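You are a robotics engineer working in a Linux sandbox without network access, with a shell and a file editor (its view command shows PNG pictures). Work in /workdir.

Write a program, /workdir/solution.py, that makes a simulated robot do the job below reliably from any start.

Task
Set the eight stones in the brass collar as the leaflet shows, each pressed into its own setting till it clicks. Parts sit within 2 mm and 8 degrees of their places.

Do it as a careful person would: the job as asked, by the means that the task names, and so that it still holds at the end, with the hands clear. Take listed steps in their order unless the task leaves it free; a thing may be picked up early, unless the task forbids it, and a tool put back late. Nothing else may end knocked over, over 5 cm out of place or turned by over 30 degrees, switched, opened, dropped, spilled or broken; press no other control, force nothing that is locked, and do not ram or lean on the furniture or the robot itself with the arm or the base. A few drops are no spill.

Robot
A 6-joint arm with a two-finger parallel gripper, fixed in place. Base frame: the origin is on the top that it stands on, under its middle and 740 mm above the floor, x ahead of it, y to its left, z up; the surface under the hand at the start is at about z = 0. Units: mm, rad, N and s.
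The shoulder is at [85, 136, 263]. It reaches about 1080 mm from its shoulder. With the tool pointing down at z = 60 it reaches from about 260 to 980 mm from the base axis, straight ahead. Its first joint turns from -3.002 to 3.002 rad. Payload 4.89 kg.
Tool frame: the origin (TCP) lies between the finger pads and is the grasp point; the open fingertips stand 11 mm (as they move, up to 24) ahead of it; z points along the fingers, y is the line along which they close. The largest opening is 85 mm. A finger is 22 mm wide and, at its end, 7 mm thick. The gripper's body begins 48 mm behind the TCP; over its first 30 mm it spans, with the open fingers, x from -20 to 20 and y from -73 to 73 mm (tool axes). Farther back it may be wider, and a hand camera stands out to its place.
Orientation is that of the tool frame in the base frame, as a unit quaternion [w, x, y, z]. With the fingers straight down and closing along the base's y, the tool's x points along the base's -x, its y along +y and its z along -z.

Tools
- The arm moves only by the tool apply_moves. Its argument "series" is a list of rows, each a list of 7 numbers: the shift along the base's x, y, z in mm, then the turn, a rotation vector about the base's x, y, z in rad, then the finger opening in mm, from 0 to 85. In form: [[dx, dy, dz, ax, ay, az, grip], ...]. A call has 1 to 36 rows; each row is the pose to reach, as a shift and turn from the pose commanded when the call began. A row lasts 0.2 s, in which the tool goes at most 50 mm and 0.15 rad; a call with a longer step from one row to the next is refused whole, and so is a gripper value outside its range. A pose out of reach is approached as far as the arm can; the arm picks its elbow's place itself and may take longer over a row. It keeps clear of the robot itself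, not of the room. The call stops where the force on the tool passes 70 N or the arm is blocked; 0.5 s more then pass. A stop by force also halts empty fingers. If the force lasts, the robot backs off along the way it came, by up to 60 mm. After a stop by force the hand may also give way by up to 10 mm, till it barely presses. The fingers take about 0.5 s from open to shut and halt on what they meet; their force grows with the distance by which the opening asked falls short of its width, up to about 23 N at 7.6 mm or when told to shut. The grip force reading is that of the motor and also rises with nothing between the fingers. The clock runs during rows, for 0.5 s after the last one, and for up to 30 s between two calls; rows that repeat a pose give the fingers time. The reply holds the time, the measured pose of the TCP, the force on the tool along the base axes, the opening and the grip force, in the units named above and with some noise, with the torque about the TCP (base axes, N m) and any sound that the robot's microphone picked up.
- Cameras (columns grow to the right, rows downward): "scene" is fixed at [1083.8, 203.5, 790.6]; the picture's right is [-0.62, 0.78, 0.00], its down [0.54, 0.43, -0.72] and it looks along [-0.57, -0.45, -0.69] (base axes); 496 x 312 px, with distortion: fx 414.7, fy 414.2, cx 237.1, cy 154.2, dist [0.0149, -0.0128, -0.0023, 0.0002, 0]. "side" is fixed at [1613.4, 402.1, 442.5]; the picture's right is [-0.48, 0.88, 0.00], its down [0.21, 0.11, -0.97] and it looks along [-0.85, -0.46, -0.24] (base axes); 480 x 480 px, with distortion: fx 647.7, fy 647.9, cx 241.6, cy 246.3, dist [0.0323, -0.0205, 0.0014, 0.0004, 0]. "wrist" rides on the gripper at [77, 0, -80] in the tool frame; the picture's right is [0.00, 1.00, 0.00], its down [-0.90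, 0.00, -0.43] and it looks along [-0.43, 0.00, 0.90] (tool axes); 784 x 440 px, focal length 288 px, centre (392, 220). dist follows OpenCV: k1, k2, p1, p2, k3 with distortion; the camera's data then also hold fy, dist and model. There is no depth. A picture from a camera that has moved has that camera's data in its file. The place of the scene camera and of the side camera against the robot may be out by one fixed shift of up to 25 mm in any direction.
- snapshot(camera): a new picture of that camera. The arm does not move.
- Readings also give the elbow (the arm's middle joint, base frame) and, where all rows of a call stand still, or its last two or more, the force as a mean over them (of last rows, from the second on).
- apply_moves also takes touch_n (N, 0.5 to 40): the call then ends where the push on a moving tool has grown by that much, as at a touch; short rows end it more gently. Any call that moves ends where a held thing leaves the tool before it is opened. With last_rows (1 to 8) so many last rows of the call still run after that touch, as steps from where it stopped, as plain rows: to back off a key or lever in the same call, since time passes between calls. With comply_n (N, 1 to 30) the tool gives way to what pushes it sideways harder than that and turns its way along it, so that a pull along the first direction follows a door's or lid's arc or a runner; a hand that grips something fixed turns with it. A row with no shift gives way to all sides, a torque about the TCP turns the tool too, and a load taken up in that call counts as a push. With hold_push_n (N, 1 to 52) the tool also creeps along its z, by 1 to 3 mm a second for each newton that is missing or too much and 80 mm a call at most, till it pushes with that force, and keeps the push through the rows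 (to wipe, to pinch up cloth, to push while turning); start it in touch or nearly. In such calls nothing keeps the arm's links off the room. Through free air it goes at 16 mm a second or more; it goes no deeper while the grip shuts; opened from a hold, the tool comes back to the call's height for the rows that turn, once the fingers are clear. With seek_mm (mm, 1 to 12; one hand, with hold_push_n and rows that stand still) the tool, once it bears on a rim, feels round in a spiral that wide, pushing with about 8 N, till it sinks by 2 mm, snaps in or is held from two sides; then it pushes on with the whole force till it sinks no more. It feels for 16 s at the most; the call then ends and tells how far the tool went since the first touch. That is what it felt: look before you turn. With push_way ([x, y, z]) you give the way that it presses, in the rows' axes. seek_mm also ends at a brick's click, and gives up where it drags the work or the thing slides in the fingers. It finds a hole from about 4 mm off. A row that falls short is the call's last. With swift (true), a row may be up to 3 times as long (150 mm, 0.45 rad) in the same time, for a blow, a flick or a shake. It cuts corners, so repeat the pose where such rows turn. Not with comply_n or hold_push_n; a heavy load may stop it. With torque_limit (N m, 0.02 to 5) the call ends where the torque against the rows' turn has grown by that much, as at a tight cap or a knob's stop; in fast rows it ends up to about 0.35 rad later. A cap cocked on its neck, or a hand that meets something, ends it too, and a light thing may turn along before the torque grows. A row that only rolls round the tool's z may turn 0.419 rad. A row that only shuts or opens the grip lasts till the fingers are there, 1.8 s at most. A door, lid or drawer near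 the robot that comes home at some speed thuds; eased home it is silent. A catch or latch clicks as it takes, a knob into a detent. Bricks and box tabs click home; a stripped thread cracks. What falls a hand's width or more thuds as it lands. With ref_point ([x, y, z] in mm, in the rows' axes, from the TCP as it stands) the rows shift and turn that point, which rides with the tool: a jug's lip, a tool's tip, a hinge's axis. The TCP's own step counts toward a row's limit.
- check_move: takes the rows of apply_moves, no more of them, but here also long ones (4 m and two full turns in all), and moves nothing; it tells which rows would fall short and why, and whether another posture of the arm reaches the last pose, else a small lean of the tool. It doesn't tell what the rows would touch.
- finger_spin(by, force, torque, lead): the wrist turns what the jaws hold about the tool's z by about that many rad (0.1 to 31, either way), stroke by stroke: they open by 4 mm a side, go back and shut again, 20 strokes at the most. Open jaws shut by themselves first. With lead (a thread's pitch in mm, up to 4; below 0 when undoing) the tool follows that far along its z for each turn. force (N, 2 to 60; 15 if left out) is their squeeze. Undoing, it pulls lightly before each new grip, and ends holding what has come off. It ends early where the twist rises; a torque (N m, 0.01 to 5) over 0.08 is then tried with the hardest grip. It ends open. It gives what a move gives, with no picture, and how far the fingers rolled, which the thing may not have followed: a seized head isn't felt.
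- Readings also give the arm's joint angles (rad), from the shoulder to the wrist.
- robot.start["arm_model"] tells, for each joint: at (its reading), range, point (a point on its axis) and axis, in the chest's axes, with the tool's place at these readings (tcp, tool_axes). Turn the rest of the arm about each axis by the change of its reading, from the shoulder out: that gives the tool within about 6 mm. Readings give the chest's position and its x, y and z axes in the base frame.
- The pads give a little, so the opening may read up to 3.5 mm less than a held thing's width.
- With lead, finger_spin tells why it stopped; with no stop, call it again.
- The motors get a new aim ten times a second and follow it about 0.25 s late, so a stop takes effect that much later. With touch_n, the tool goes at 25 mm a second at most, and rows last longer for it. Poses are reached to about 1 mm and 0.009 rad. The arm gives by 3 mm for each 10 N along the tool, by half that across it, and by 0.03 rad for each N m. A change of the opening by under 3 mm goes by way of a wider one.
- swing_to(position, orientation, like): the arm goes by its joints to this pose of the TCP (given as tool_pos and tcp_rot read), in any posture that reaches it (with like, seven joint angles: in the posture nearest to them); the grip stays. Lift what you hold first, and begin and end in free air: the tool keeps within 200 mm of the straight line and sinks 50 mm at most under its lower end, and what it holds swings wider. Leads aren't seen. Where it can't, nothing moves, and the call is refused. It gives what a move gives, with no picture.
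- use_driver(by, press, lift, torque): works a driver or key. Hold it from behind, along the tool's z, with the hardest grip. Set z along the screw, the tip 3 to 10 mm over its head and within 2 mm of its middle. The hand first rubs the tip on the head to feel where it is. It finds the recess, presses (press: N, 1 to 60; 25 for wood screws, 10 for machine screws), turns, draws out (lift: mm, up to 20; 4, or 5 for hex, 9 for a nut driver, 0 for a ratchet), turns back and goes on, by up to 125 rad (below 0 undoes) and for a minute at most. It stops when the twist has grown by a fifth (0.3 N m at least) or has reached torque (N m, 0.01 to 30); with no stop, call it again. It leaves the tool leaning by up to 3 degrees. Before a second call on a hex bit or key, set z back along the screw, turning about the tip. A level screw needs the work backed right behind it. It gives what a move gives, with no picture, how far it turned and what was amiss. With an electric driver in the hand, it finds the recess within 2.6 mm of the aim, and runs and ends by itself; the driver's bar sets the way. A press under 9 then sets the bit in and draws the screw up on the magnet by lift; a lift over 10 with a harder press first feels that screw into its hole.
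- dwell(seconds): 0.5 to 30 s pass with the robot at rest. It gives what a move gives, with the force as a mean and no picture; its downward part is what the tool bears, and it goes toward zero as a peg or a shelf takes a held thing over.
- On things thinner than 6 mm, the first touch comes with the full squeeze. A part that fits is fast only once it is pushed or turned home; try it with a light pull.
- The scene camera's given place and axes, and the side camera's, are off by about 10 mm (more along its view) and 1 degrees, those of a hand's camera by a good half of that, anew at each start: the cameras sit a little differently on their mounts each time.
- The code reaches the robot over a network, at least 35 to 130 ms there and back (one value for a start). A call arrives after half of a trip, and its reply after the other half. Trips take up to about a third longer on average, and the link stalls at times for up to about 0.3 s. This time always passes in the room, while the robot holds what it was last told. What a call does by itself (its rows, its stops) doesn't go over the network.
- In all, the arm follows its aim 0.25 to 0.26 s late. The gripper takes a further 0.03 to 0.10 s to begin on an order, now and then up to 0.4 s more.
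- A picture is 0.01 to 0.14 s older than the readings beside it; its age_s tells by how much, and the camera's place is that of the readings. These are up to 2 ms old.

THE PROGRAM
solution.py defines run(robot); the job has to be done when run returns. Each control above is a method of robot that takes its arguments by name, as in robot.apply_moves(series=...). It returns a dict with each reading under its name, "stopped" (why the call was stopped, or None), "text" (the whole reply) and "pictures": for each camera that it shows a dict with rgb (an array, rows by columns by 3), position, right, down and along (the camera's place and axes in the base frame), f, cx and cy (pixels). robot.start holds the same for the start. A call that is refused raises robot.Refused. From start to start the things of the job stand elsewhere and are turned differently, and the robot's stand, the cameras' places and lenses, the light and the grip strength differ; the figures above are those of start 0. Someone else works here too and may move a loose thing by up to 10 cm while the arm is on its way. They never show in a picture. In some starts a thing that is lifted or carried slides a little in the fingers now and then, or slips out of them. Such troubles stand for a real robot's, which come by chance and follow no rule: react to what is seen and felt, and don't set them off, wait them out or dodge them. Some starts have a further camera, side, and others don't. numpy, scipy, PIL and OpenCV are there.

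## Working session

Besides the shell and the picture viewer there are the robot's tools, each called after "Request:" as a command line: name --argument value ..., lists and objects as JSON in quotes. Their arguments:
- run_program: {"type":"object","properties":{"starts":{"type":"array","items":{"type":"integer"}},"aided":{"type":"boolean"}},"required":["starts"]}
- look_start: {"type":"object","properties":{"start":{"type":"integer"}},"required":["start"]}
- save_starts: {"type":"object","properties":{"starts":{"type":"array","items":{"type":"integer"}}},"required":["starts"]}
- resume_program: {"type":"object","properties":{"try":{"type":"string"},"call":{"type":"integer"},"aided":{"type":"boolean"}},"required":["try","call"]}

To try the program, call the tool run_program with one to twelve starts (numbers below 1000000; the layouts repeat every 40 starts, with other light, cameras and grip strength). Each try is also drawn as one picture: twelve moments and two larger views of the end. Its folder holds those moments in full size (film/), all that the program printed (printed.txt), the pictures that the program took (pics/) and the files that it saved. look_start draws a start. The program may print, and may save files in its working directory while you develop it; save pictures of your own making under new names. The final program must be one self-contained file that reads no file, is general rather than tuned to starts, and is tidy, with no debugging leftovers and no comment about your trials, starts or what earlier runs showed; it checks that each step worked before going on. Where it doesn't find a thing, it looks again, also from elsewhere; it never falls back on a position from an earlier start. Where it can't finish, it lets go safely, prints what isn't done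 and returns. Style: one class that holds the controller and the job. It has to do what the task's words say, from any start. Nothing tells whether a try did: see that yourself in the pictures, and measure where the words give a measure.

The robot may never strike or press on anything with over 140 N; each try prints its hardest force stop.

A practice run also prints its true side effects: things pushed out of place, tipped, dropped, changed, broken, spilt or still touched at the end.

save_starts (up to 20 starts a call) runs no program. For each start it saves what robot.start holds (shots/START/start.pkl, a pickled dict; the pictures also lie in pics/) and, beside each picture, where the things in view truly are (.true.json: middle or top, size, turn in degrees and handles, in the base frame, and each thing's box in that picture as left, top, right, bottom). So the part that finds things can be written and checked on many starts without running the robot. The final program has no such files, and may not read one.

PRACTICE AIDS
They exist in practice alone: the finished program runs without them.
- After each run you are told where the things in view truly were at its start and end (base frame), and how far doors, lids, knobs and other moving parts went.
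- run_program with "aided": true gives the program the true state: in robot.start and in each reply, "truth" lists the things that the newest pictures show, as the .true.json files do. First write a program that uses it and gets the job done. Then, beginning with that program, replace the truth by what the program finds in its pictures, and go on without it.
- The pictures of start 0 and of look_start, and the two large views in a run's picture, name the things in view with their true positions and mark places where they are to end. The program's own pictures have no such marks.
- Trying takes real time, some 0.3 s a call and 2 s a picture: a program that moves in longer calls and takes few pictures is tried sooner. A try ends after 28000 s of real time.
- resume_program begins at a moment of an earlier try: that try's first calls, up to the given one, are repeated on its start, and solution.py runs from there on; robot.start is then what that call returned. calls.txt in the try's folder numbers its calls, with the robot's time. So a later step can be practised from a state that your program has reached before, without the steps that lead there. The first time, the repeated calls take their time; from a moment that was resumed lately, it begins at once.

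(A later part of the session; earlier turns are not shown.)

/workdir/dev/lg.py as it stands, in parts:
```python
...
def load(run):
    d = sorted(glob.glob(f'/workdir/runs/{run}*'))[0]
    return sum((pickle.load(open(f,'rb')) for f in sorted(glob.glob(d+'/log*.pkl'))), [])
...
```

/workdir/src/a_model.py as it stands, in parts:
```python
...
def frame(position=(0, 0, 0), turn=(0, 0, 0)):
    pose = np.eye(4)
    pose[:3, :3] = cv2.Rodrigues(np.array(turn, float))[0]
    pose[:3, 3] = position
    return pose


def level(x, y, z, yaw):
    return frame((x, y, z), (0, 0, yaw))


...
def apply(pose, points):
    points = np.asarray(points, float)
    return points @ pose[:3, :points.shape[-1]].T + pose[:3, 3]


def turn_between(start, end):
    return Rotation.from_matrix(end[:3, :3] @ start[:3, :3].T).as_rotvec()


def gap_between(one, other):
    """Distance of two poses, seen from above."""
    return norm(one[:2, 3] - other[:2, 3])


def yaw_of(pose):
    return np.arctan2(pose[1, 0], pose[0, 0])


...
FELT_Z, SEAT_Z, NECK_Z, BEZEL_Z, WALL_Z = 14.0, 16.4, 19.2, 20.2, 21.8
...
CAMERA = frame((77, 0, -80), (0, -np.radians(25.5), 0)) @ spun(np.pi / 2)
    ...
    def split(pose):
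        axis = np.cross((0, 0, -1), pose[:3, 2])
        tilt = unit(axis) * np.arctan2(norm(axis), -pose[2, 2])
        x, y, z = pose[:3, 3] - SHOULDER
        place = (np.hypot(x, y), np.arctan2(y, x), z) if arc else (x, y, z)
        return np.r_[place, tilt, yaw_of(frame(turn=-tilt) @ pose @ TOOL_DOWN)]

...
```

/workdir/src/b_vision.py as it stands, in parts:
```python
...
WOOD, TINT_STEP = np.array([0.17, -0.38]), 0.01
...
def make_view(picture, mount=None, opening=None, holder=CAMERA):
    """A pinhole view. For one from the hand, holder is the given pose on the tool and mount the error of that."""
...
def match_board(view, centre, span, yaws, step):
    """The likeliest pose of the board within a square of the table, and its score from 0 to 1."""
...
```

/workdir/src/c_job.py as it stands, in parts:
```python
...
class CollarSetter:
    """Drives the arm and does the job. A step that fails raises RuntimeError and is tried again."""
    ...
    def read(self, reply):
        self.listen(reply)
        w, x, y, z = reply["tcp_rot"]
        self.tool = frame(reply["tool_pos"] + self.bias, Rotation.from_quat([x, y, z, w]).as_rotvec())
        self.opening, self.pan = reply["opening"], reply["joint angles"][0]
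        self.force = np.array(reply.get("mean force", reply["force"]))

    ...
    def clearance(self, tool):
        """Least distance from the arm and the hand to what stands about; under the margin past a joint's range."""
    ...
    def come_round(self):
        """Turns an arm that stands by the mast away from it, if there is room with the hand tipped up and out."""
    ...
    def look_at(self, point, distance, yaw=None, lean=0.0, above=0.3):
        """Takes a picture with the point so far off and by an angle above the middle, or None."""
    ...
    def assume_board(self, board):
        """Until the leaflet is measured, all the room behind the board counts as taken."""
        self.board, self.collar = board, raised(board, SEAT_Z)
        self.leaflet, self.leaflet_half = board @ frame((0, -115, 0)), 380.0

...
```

```bash
cd /workdir && cp solution.py dev/solution_final_v6.py && ls runs/041_start1001 runs/041_start1001/film | head -40; cat runs/041_start1001/printed.txt | head -20; tail -3 runs/041_start1001/calls.txt | cut -c1-200
```

```text
runs/041_start1001:
calls.txt
film
film.png
pics
printed.txt
solution.py

runs/041_start1001/film:
00_0s.png
01_25s.png
02_62s.png
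03_84s.png
04_106s.png
05_146s.png
06_181s.png
07_249s.png
08_309s.png
09_381s.png
10_521s.png
11_548s.png
Trouble: stopped in row 1: the held thing left the tool
All eight stones are set.
616 547.5 s apply_moves
617 547.5 s snapshot
618 548.4 s apply_moves
```

View /workdir/runs/041_start1001/film.png

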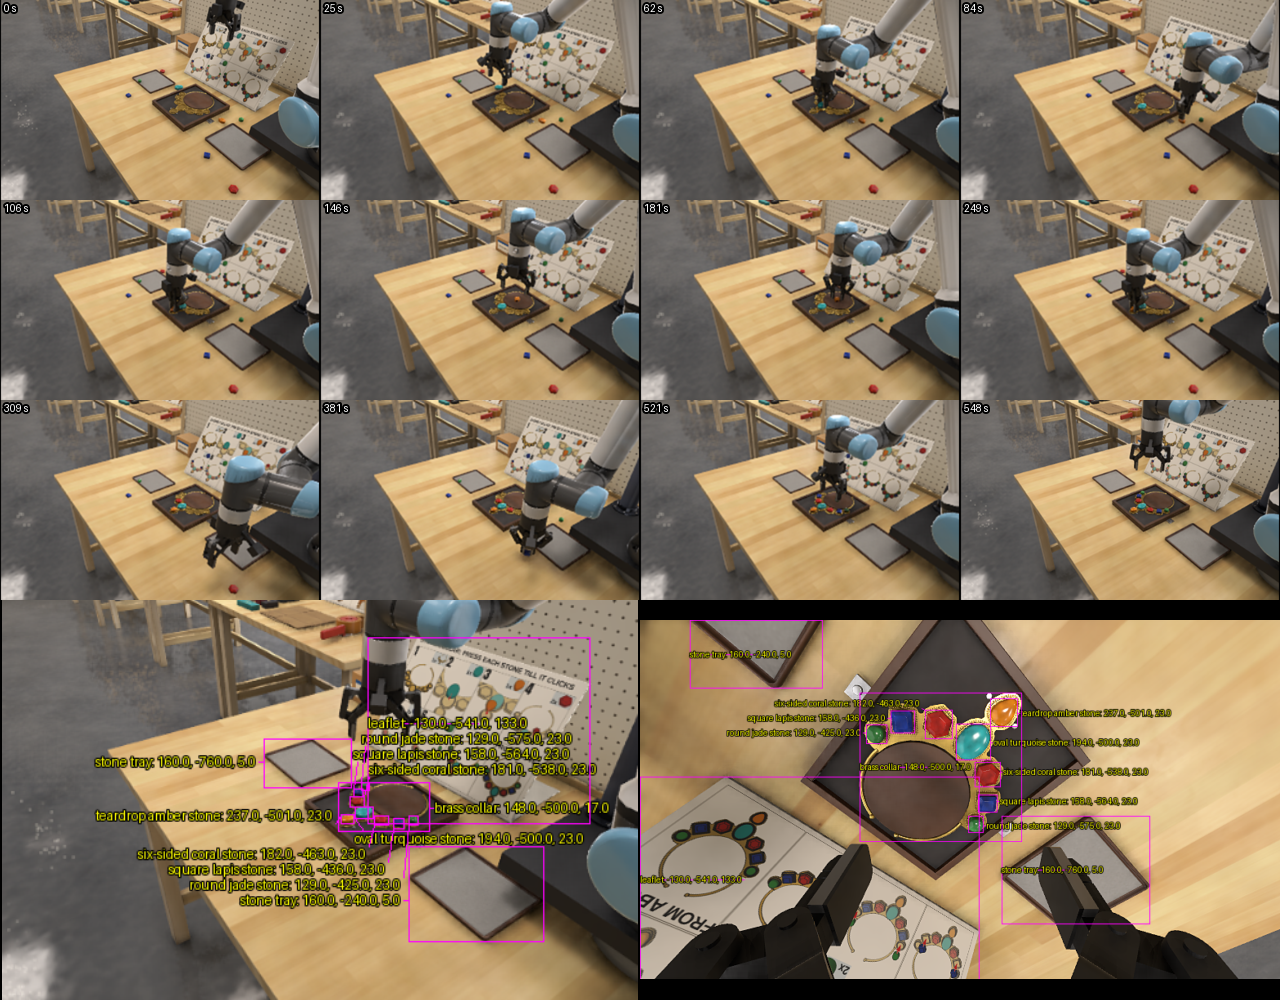

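Request:
save_starts --starts '[620,621,622,623,624,625,626,627,628,629,630,631,632,633,634,635,636,637,638,639]'

```text
shots/620: start.pkl, pics/000_scene.true.json, pics/000_wrist.true.json, pics/000_side.true.json
shots/621: start.pkl, pics/000_scene.true.json, pics/000_wrist.true.json, pics/000_side.true.json
shots/622: start.pkl, pics/000_scene.true.json, pics/000_wrist.true.json, pics/000_side.true.json
shots/623: start.pkl, pics/000_scene.true.json, pics/000_wrist.true.json, pics/000_side.true.json
shots/624: start.pkl, pics/000_scene.true.json, pics/000_wrist.true.json, pics/000_side.true.json
shots/625: start.pkl, pics/000_scene.true.json, pics/000_wrist.true.json, pics/000_side.true.json
shots/626: start.pkl, pics/000_scene.true.json, pics/000_wrist.true.json, pics/000_side.true.json
start 627: the simulator could not run this start; take another
shots/628: start.pkl, pics/000_scene.true.json, pics/000_wrist.true.json, pics/000_side.true.json
shots/629: start.pkl, pics/000_scene.true.json, pics/000_wrist.true.json, pics/000_side.true.json
shots/630: start.pkl, pics/000_scene.true.json, pics/000_wrist.true.json, pics/000_side.true.json
shots/631: start.pkl, pics/000_scene.true.json, pics/000_wrist.true.json, pics/000_side.true.json
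shots/632: start.pkl, pics/000_scene.true.json, pics/000_wrist.true.json, pics/000_side.true.json
shots/633: start.pkl, pics/000_scene.true.json, pics/000_wrist.true.json, pics/000_side.true.json
shots/634: start.pkl, pics/000_scene.true.json, pics/000_wrist.true.json, pics/000_side.true.json
shots/635: start.pkl, pics/000_scene.true.json, pics/000_wrist.true.json, pics/000_side.true.json
shots/636: start.pkl, pics/000_scene.true.json, pics/000_wrist.true.json, pics/000_side.true.json
shots/637: start.pkl, pics/000_scene.true.json, pics/000_wrist.true.json, pics/000_side.true.json
shots/638: start.pkl, pics/000_scene.true.json, pics/000_wrist.true.json, pics/000_side.true.json
shots/639: start.pkl, pics/000_scene.true.json, pics/000_wrist.true.json, pics/000_side.true.json
```

Request:
save_starts --starts '[640,641,642,643,644,645,646,647,648,649,650,651,652,653,654,655,656,657,658,659]'

```text
shots/640: start.pkl, pics/000_scene.true.json, pics/000_wrist.true.json, pics/000_side.true.json
shots/641: start.pkl, pics/000_scene.true.json, pics/000_wrist.true.json, pics/000_side.true.json
shots/642: start.pkl, pics/000_scene.true.json, pics/000_wrist.true.json, pics/000_side.true.json
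shots/643: start.pkl, pics/000_scene.true.json, pics/000_wrist.true.json, pics/000_side.true.json
shots/644: start.pkl, pics/000_scene.true.json, pics/000_wrist.true.json, pics/000_side.true.json
shots/645: start.pkl, pics/000_scene.true.json, pics/000_wrist.true.json, pics/000_side.true.json
start 646: the simulator could not run this start; take another
shots/647: start.pkl, pics/000_scene.true.json, pics/000_wrist.true.json, pics/000_side.true.json
shots/648: start.pkl, pics/000_scene.true.json, pics/000_wrist.true.json, pics/000_side.true.json
shots/649: start.pkl, pics/000_scene.true.json, pics/000_wrist.true.json, pics/000_side.true.json
shots/650: start.pkl, pics/000_scene.true.json, pics/000_wrist.true.json, pics/000_side.true.json
shots/651: start.pkl, pics/000_scene.true.json, pics/000_wrist.true.json, pics/000_side.true.json
shots/652: start.pkl, pics/000_scene.true.json, pics/000_wrist.true.json, pics/000_side.true.json
shots/653: start.pkl, pics/000_scene.true.json, pics/000_wrist.true.json, pics/000_side.true.json
shots/654: start.pkl, pics/000_scene.true.json, pics/000_wrist.true.json, pics/000_side.true.json
shots/655: start.pkl, pics/000_scene.true.json, pics/000_wrist.true.json, pics/000_side.true.json
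shots/656: start.pkl, pics/000_scene.true.json, pics/000_wrist.true.json, pics/000_side.true.json
shots/657: start.pkl, pics/000_scene.true.json, pics/000_wrist.true.json, pics/000_side.true.json
shots/658: start.pkl, pics/000_scene.true.json, pics/000_wrist.true.json, pics/000_side.true.json
shots/659: start.pkl, pics/000_scene.true.json, pics/000_wrist.true.json, pics/000_side.true.json
```

Request:
save_starts --starts '[660,661,662,663,664,665,666,667,668,669,670,671,672,673,674,675,676,677,678,679]'

```text
shots/660: start.pkl, pics/000_scene.true.json, pics/000_wrist.true.json, pics/000_side.true.json
shots/661: start.pkl, pics/000_scene.true.json, pics/000_wrist.true.json, pics/000_side.true.json
shots/662: start.pkl, pics/000_scene.true.json, pics/000_wrist.true.json, pics/000_side.true.json
shots/663: start.pkl, pics/000_scene.true.json, pics/000_wrist.true.json, pics/000_side.true.json
shots/664: start.pkl, pics/000_scene.true.json, pics/000_wrist.true.json, pics/000_side.true.json
shots/665: start.pkl, pics/000_scene.true.json, pics/000_wrist.true.json, pics/000_side.true.json
shots/666: start.pkl, pics/000_scene.true.json, pics/000_wrist.true.json, pics/000_side.true.json
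shots/667: start.pkl, pics/000_scene.true.json, pics/000_wrist.true.json, pics/000_side.true.json
shots/668: start.pkl, pics/000_scene.true.json, pics/000_wrist.true.json, pics/000_side.true.json
shots/669: start.pkl, pics/000_scene.true.json, pics/000_wrist.true.json, pics/000_side.true.json
shots/670: start.pkl, pics/000_scene.true.json, pics/000_wrist.true.json, pics/000_side.true.json
shots/671: start.pkl, pics/000_scene.true.json, pics/000_wrist.true.json, pics/000_side.true.json
shots/672: start.pkl, pics/000_scene.true.json, pics/000_wrist.true.json, pics/000_side.true.json
shots/673: start.pkl, pics/000_scene.true.json, pics/000_wrist.true.json, pics/000_side.true.json
shots/674: start.pkl, pics/000_scene.true.json, pics/000_wrist.true.json, pics/000_side.true.json
shots/675: start.pkl, pics/000_scene.true.json, pics/000_wrist.true.json, pics/000_side.true.json
shots/676: start.pkl, pics/000_scene.true.json, pics/000_wrist.true.json, pics/000_side.true.json
shots/677: start.pkl, pics/000_scene.true.json, pics/000_wrist.true.json, pics/000_side.true.json
shots/678: start.pkl, pics/000_scene.true.json, pics/000_wrist.true.json, pics/000_side.true.json
shots/679: start.pkl, pics/000_scene.true.json, pics/000_wrist.true.json, pics/000_side.true.json
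```

Request:
save_starts --starts '[680,681,682,683,684,685,686,687,688,689,690,691,692,693,694,695,696,697,698,699]'

```text
shots/680: start.pkl, pics/000_scene.true.json, pics/000_wrist.true.json, pics/000_side.true.json
shots/681: start.pkl, pics/000_scene.true.json, pics/000_wrist.true.json, pics/000_side.true.json
shots/682: start.pkl, pics/000_scene.true.json, pics/000_wrist.true.json, pics/000_side.true.json
shots/683: start.pkl, pics/000_scene.true.json, pics/000_wrist.true.json, pics/000_side.true.json
shots/684: start.pkl, pics/000_scene.true.json, pics/000_wrist.true.json, pics/000_side.true.json
shots/685: start.pkl, pics/000_scene.true.json, pics/000_wrist.true.json, pics/000_side.true.json
shots/686: start.pkl, pics/000_scene.true.json, pics/000_wrist.true.json, pics/000_side.true.json
shots/687: start.pkl, pics/000_scene.true.json, pics/000_wrist.true.json, pics/000_side.true.json
shots/688: start.pkl, pics/000_scene.true.json, pics/000_wrist.true.json, pics/000_side.true.json
shots/689: start.pkl, pics/000_scene.true.json, pics/000_wrist.true.json, pics/000_side.true.json
shots/690: start.pkl, pics/000_scene.true.json, pics/000_wrist.true.json, pics/000_side.true.json
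shots/691: start.pkl, pics/000_scene.true.json, pics/000_wrist.true.json, pics/000_side.true.json
shots/692: start.pkl, pics/000_scene.true.json, pics/000_wrist.true.json, pics/000_side.true.json
shots/693: start.pkl, pics/000_scene.true.json, pics/000_wrist.true.json, pics/000_side.true.json
shots/694: start.pkl, pics/000_scene.true.json, pics/000_wrist.true.json, pics/000_side.true.json
shots/695: start.pkl, pics/000_scene.true.json, pics/000_wrist.true.json, pics/000_side.true.json
shots/696: start.pkl, pics/000_scene.true.json, pics/000_wrist.true.json, pics/000_side.true.json
shots/697: start.pkl, pics/000_scene.true.json, pics/000_wrist.true.json, pics/000_side.true.json
shots/698: start.pkl, pics/000_scene.true.json, pics/000_wrist.true.json, pics/000_side.true.json
shots/699: start.pkl, pics/000_scene.true.json, pics/000_wrist.true.json, pics/000_side.true.json
```

Request:
save_starts --starts '[700,701,702,703,704,705,706,707,708,709,710,711,712,713,714,715,716,717,718,719]'

```text
shots/700: start.pkl, pics/000_scene.true.json, pics/000_wrist.true.json, pics/000_side.true.json
shots/701: start.pkl, pics/000_scene.true.json, pics/000_wrist.true.json, pics/000_side.true.json
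shots/702: start.pkl, pics/000_scene.true.json, pics/000_wrist.true.json, pics/000_side.true.json
shots/703: start.pkl, pics/000_scene.true.json, pics/000_wrist.true.json, pics/000_side.true.json
shots/704: start.pkl, pics/000_scene.true.json, pics/000_wrist.true.json, pics/000_side.true.json
shots/705: start.pkl, pics/000_scene.true.json, pics/000_wrist.true.json, pics/000_side.true.json
shots/706: start.pkl, pics/000_scene.true.json, pics/000_wrist.true.json, pics/000_side.true.json
shots/707: start.pkl, pics/000_scene.true.json, pics/000_wrist.true.json, pics/000_side.true.json
shots/708: start.pkl, pics/000_scene.true.json, pics/000_wrist.true.json, pics/000_side.true.json
shots/709: start.pkl, pics/000_scene.true.json, pics/000_wrist.true.json, pics/000_side.true.json
shots/710: start.pkl, pics/000_scene.true.json, pics/000_wrist.true.json, pics/000_side.true.json
shots/711: start.pkl, pics/000_scene.true.json, pics/000_wrist.true.json, pics/000_side.true.json
shots/712: start.pkl, pics/000_scene.true.json, pics/000_wrist.true.json, pics/000_side.true.json
shots/713: start.pkl, pics/000_scene.true.json, pics/000_wrist.true.json, pics/000_side.true.json
shots/714: start.pkl, pics/000_scene.true.json, pics/000_wrist.true.json, pics/000_side.true.json
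shots/715: start.pkl, pics/000_scene.true.json, pics/000_wrist.true.json, pics/000_side.true.json
shots/716: start.pkl, pics/000_scene.true.json, pics/000_wrist.true.json, pics/000_side.true.json
shots/717: start.pkl, pics/000_scene.true.json, pics/000_wrist.true.json, pics/000_side.true.json
shots/718: start.pkl, pics/000_scene.true.json, pics/000_wrist.true.json, pics/000_side.true.json
shots/719: start.pkl, pics/000_scene.true.json, pics/000_wrist.true.json, pics/000_side.true.json
```

```bash
cd /workdir && cat > dev/z3.py <<'E'
"""screen saved starts for extremes"""
exec(open('/workdir/dev/lg.py').read())
import os
np.set_printoptions(suppress=True, precision=2, linewidth=200)
lay=pickle.load(open('dev/lay.pkl','rb')); lay[0]=(level(450,-302,0,0),None,None)
db=pickle.load(open('dev/screen.pkl','rb')) if os.path.exists('dev/screen.pkl') else {}
class Fake:
    def __init__(s,start): s.start=start
    def check_move(s,series): return dict(text='ok')
for f in glob.glob('shots/*/start.pkl'):
    n=int(f.split('/')[1])
    if n in db: continue
    s=pickle.load(open(f,'rb')); p=s['pictures']['wrist']; r={}
    w,x,y,z=s['tcp_rot']; tool=frame(s['tool_pos'],Rotation.from_quat([x,y,z,w]).as_rotvec())
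    r['holder']=norm(apply(inv(tool),p['position'])-CAMERA[:3,3]); r['f']=p['f']; r['dist']=float(np.any(p.get('dist',0))); r['cams']=len(s['pictures'])
    rgb=p['rgb'].astype(np.float32); logs=np.log(cv2.GaussianBlur(rgb,(0,0),0.7)+8); tint=logs[...,::2]-logs[...,1:2]; light=np.log(rgb[...,0]+rgb[...,1]+30)
    wood=(np.abs(tint-WOOD)<(0.25,0.2)).all(2)&(light>np.median(light))
    r['woodshare']=wood.mean()
    if wood.mean()>0.03:
        r['red'],r['blue']=np.median(tint[wood],0); r['bright']=np.median(rgb[wood][:,1]); r['clip']=(rgb[wood].max(1)>=254).mean()
        hp=rgb[...,1]-cv2.GaussianBlur(rgb[...,1],(0,0),1.2); r['grain']=np.median(np.abs(hp[wood]))
    g=cv2.GaussianBlur(rgb[...,1],(0,0),0.5); gm=np.hypot(*np.gradient(g)); g2=np.hypot(*np.gradient(cv2.GaussianBlur(rgb[...,1],(0,0),2.5)))
    top=g2>np.percentile(g2,99); r['sharp']=np.percentile(gm[top],90)/np.percentile(g2[top],90)
    gs=sorted((match_board(make_view(p),(0,0),800,np.radians(np.arange(0,360,6)),5) for p in s['pictures'].values()),key=lambda g:-g[0])
    score,g=gs[0]; b=lay[n%40][0]
    r['score']=score; r['err']=gap_between(g,b); r['yawerr']=np.degrees(norm(turn_between(g,b))); r['pan']=s['joint angles'][0]; r['z']=s['tool_pos'][2]
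    c=CollarSetter(Fake(s)); c.assume_board(g); path=[]
    def follow(poses,**k): path.extend(poses); c.aim=c.tool=poses[-1]; return False
    c.follow=follow; c.look=lambda: True; c.set_grip=lambda o: None
    r['clear']=c.clearance(c.aim); c.come_round()
    r['route']=float(bool(c.look_at(apply(g,(0,40,SEAT_Z)),330,yaw_of(g)-np.pi/2,0.2,0.25)))
    db[n]=r
pickle.dump(db,open('dev/screen.pkl','wb'))
print(len(db))
for k in next(r for r in db.values() if 'red' in r):
    v=sorted((round(float(r[k]),2),n) for n,r in db.items() if k in r)
    print(k,'low',v[:4],'mid',v[len(v)//2][0],'high',v[-4:])
E
timeout 570 python dev/z3.py
```

```text
178
holder low [(0.1, 708), (0.14, 30), (0.14, 687), (0.17, 84)] mid 0.52 high [(0.98, 638), (1.15, 661), (3.72, 619), (4.74, 164)]
f low [(287.5, 0), (287.5, 1), (287.5, 2), (287.5, 3)] mid 287.5 high [(287.5, 716), (287.5, 717), (287.5, 718), (287.5, 719)]
dist low [(0.0, 0), (0.0, 1), (0.0, 2), (0.0, 3)] mid 0.0 high [(0.0, 716), (0.0, 717), (0.0, 718), (0.0, 719)]
cams low [(3.0, 0), (3.0, 1), (3.0, 2), (3.0, 3)] mid 3.0 high [(3.0, 716), (3.0, 717), (3.0, 718), (3.0, 719)]
woodshare low [(0.0, 673), (0.23, 648), (0.23, 667), (0.24, 28)] mid 0.38 high [(0.49, 626), (0.49, 628), (0.49, 637), (0.49, 698)]
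red low [(0.03, 34), (0.07, 600), (0.07, 604), (0.07, 693)] mid 0.16 high [(0.24, 20), (0.26, 458), (0.27, 30), (0.28, 708)]
blue low [(-0.46, 3), (-0.45, 30), (-0.44, 458), (-0.44, 708)] mid -0.35 high [(-0.28, 631), (-0.28, 717), (-0.27, 693), (-0.27, 704)]
bright low [(107.0, 124), (117.0, 444), (118.0, 717), (119.0, 32)] mid 168.0 high [(224.0, 28), (225.0, 603), (232.0, 19), (247.0, 34)]
clip low [(0.0, 0), (0.0, 1), (0.0, 3), (0.0, 4)] mid 0.0 high [(0.54, 28), (0.68, 19), (0.71, 603), (0.84, 34)]
grain low [(0.51, 244), (0.51, 681), (0.51, 712), (0.53, 1)] mid 0.64 high [(0.78, 611), (0.82, 512), (0.84, 674), (0.85, 12)]
sharp low [(2.18, 605), (2.21, 690), (2.22, 9), (2.23, 701)] mid 2.93 high [(4.07, 641), (4.08, 615), (4.14, 13), (4.17, 3)]
score low [(0.53, 603), (0.53, 605), (0.57, 607), (0.57, 685)] mid 0.79 high [(0.91, 601), (0.91, 617), (0.91, 693), (0.91, 700)]
err low [(1.9, 509), (1.94, 18), (2.0, 0), (2.0, 649)] mid 10.57 high [(47.74, 603), (48.82, 628), (53.86, 667), (58.1, 697)]
yawerr low [(0.0, 0), (0.0, 1), (0.0, 4), (0.0, 9)] mid 0.0 high [(3.0, 715), (3.1, 667), (3.1, 707), (5.9, 603)]
pan low [(-2.41, 124), (-2.41, 444), (-2.32, 654), (-2.23, 717)] mid -0.99 high [(0.87, 24), (0.9, 622), (1.35, 662), (1.84, 702)]
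z low [(155.4, 673), (246.2, 7), (246.5, 708), (247.0, 695)] mid 305.9 high [(435.7, 124), (435.7, 444), (435.7, 717), (435.8, 12)]
clear low [(-56.6, 654), (-56.3, 124), (-56.3, 444), (-56.3, 717)] mid 112.31 high [(190.2, 716), (197.85, 689), (205.37, 603), (214.47, 602)]
route low [(1.0, 0), (1.0, 1), (1.0, 2), (1.0, 3)] mid 1.0 high [(1.0, 716), (1.0, 717), (1.0, 718), (1.0, 719)]
```

```bash
cd /workdir && python - <<'E'
import pickle,cv2,numpy as np
ims=[]
for n in (673,654,717,702):
    s=pickle.load(open(f'shots/{n}/start.pkl','rb')); print(n,s['tool_pos'],s['joint angles'],s['tcp_rot'])
    P=s['pictures']; row=np.hstack([cv2.resize(P[k]['rgb'],(int(P[k]['rgb'].shape[1]*260/P[k]['rgb'].shape[0]),260)) for k in ('scene','side','wrist')])
    ims.append(cv2.resize(row,(1140,260)))
cv2.imwrite('dev/o.png',np.vstack(ims)[...,::-1])
E
python dev/y4.py -2.15
```

```text
673 [745.4, -18.7, 155.4] [-0.223, 0.611, 0.0, 1.538, 2.149, 1.571, -0.223] [0.0, 0.0, 1.0, 0.0]
654 [-386.3, -673.1, 435.4] [-2.323, 0.909, 0.0, 0.258, 1.168, 1.571, -2.323] [0.0, 0.0, 1.0, 0.0]
717 [-318.0, -707.5, 435.7] [-2.229, 0.871, 0.0, 0.332, 1.203, 1.571, -2.229] [0.0, 0.0, 1.0, 0.0]
702 [-225.8, 542.0, 281.4] [1.836, 0.318, 0.0, 1.625, 1.944, 1.571, 1.836] [0.0, 0.0, 1.0, 0.0]
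124 4 pan -2.41 score 0.75 board [ 110. -520.] -90 hand [ 114. -557.  436.] clear -56 round 28 route True 62 [-46. -34. -19.  -3.  11.  11.  11.  11.  11.  11.  11.  11.]
444 4 pan -2.407 score 0.72 board [  75. -485.] -90 hand [ 151. -520.  436.] clear -56 round 28 route True 55 [-46. -34. -19.  -3.  12.  12.  12.  12.  12.  12.  12.  12.]
654 14 pan -2.323 score 0.80 board [ 160. -495.] -90 hand [ 178. -546.  435.] clear -57 round 24 route True 57 [-46. -34. -20.  -4.  15.  17.  20.  23.  27.  29.  29.  29.]
717 37 pan -2.229 score 0.74 board [ 130. -510.] -90 hand [ 198. -448.  436.] clear -56 round 21 route True 54 [-46. -34. -20.  -4.  14.  20.  24.  29.  33.  38.  43.  44.]
44 4 pan -2.176 score 0.78 board [  70. -480.] -90 hand [ 244. -348.  435.] clear 2 round 19 route True 44 [ 5.  8. 12. 16. 20. 25. 30. 34. 39. 45. 50. 52.]
```

View /workdir/dev/o.png

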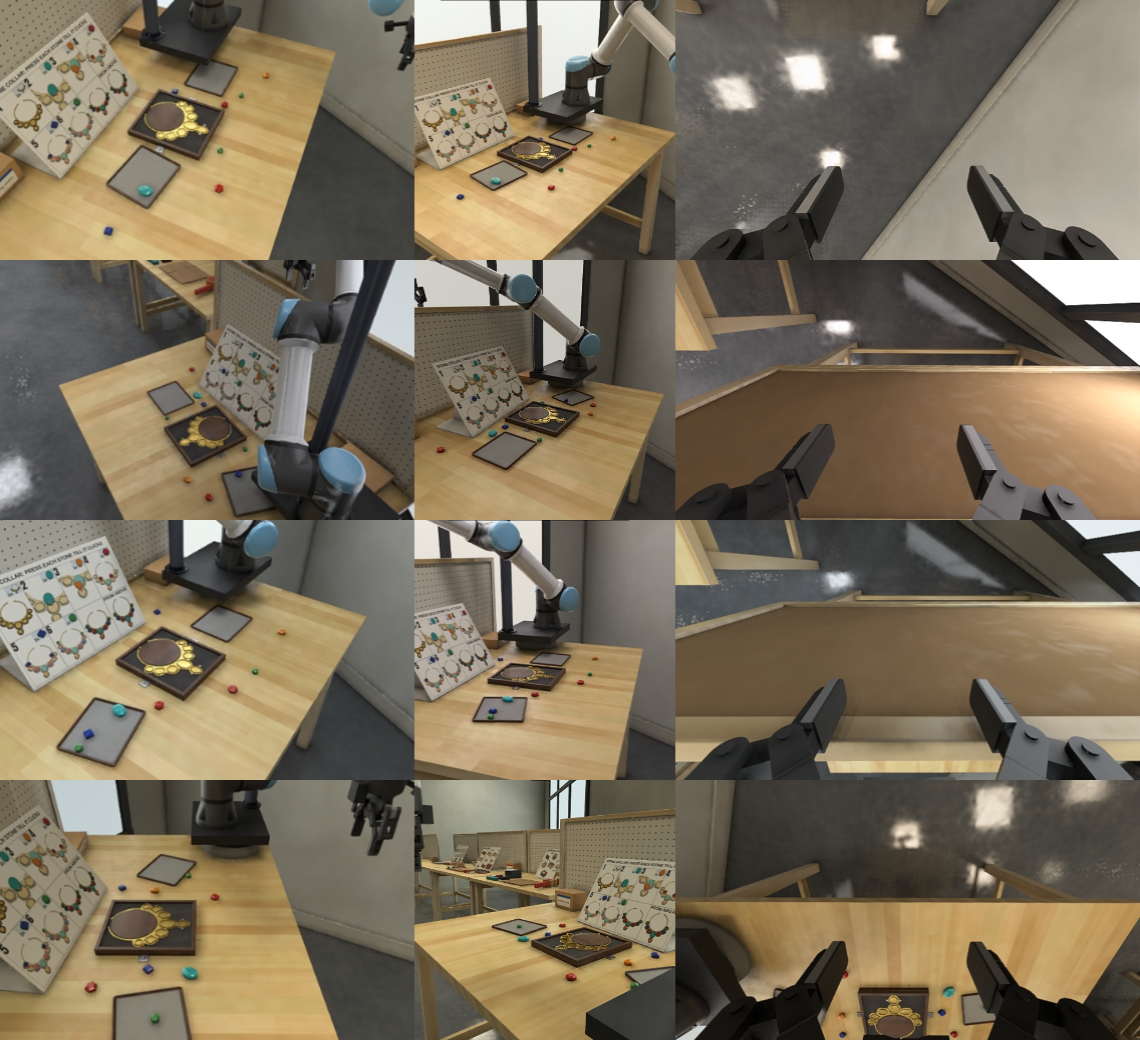

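```bash
cd /workdir; ls; wc -l solution.py; cmp solution.py dev/solution_final_v6.py && echo same
```

```text
dev
pics
runs
shots
solution.py
src
start0
1483 solution.py
same
```

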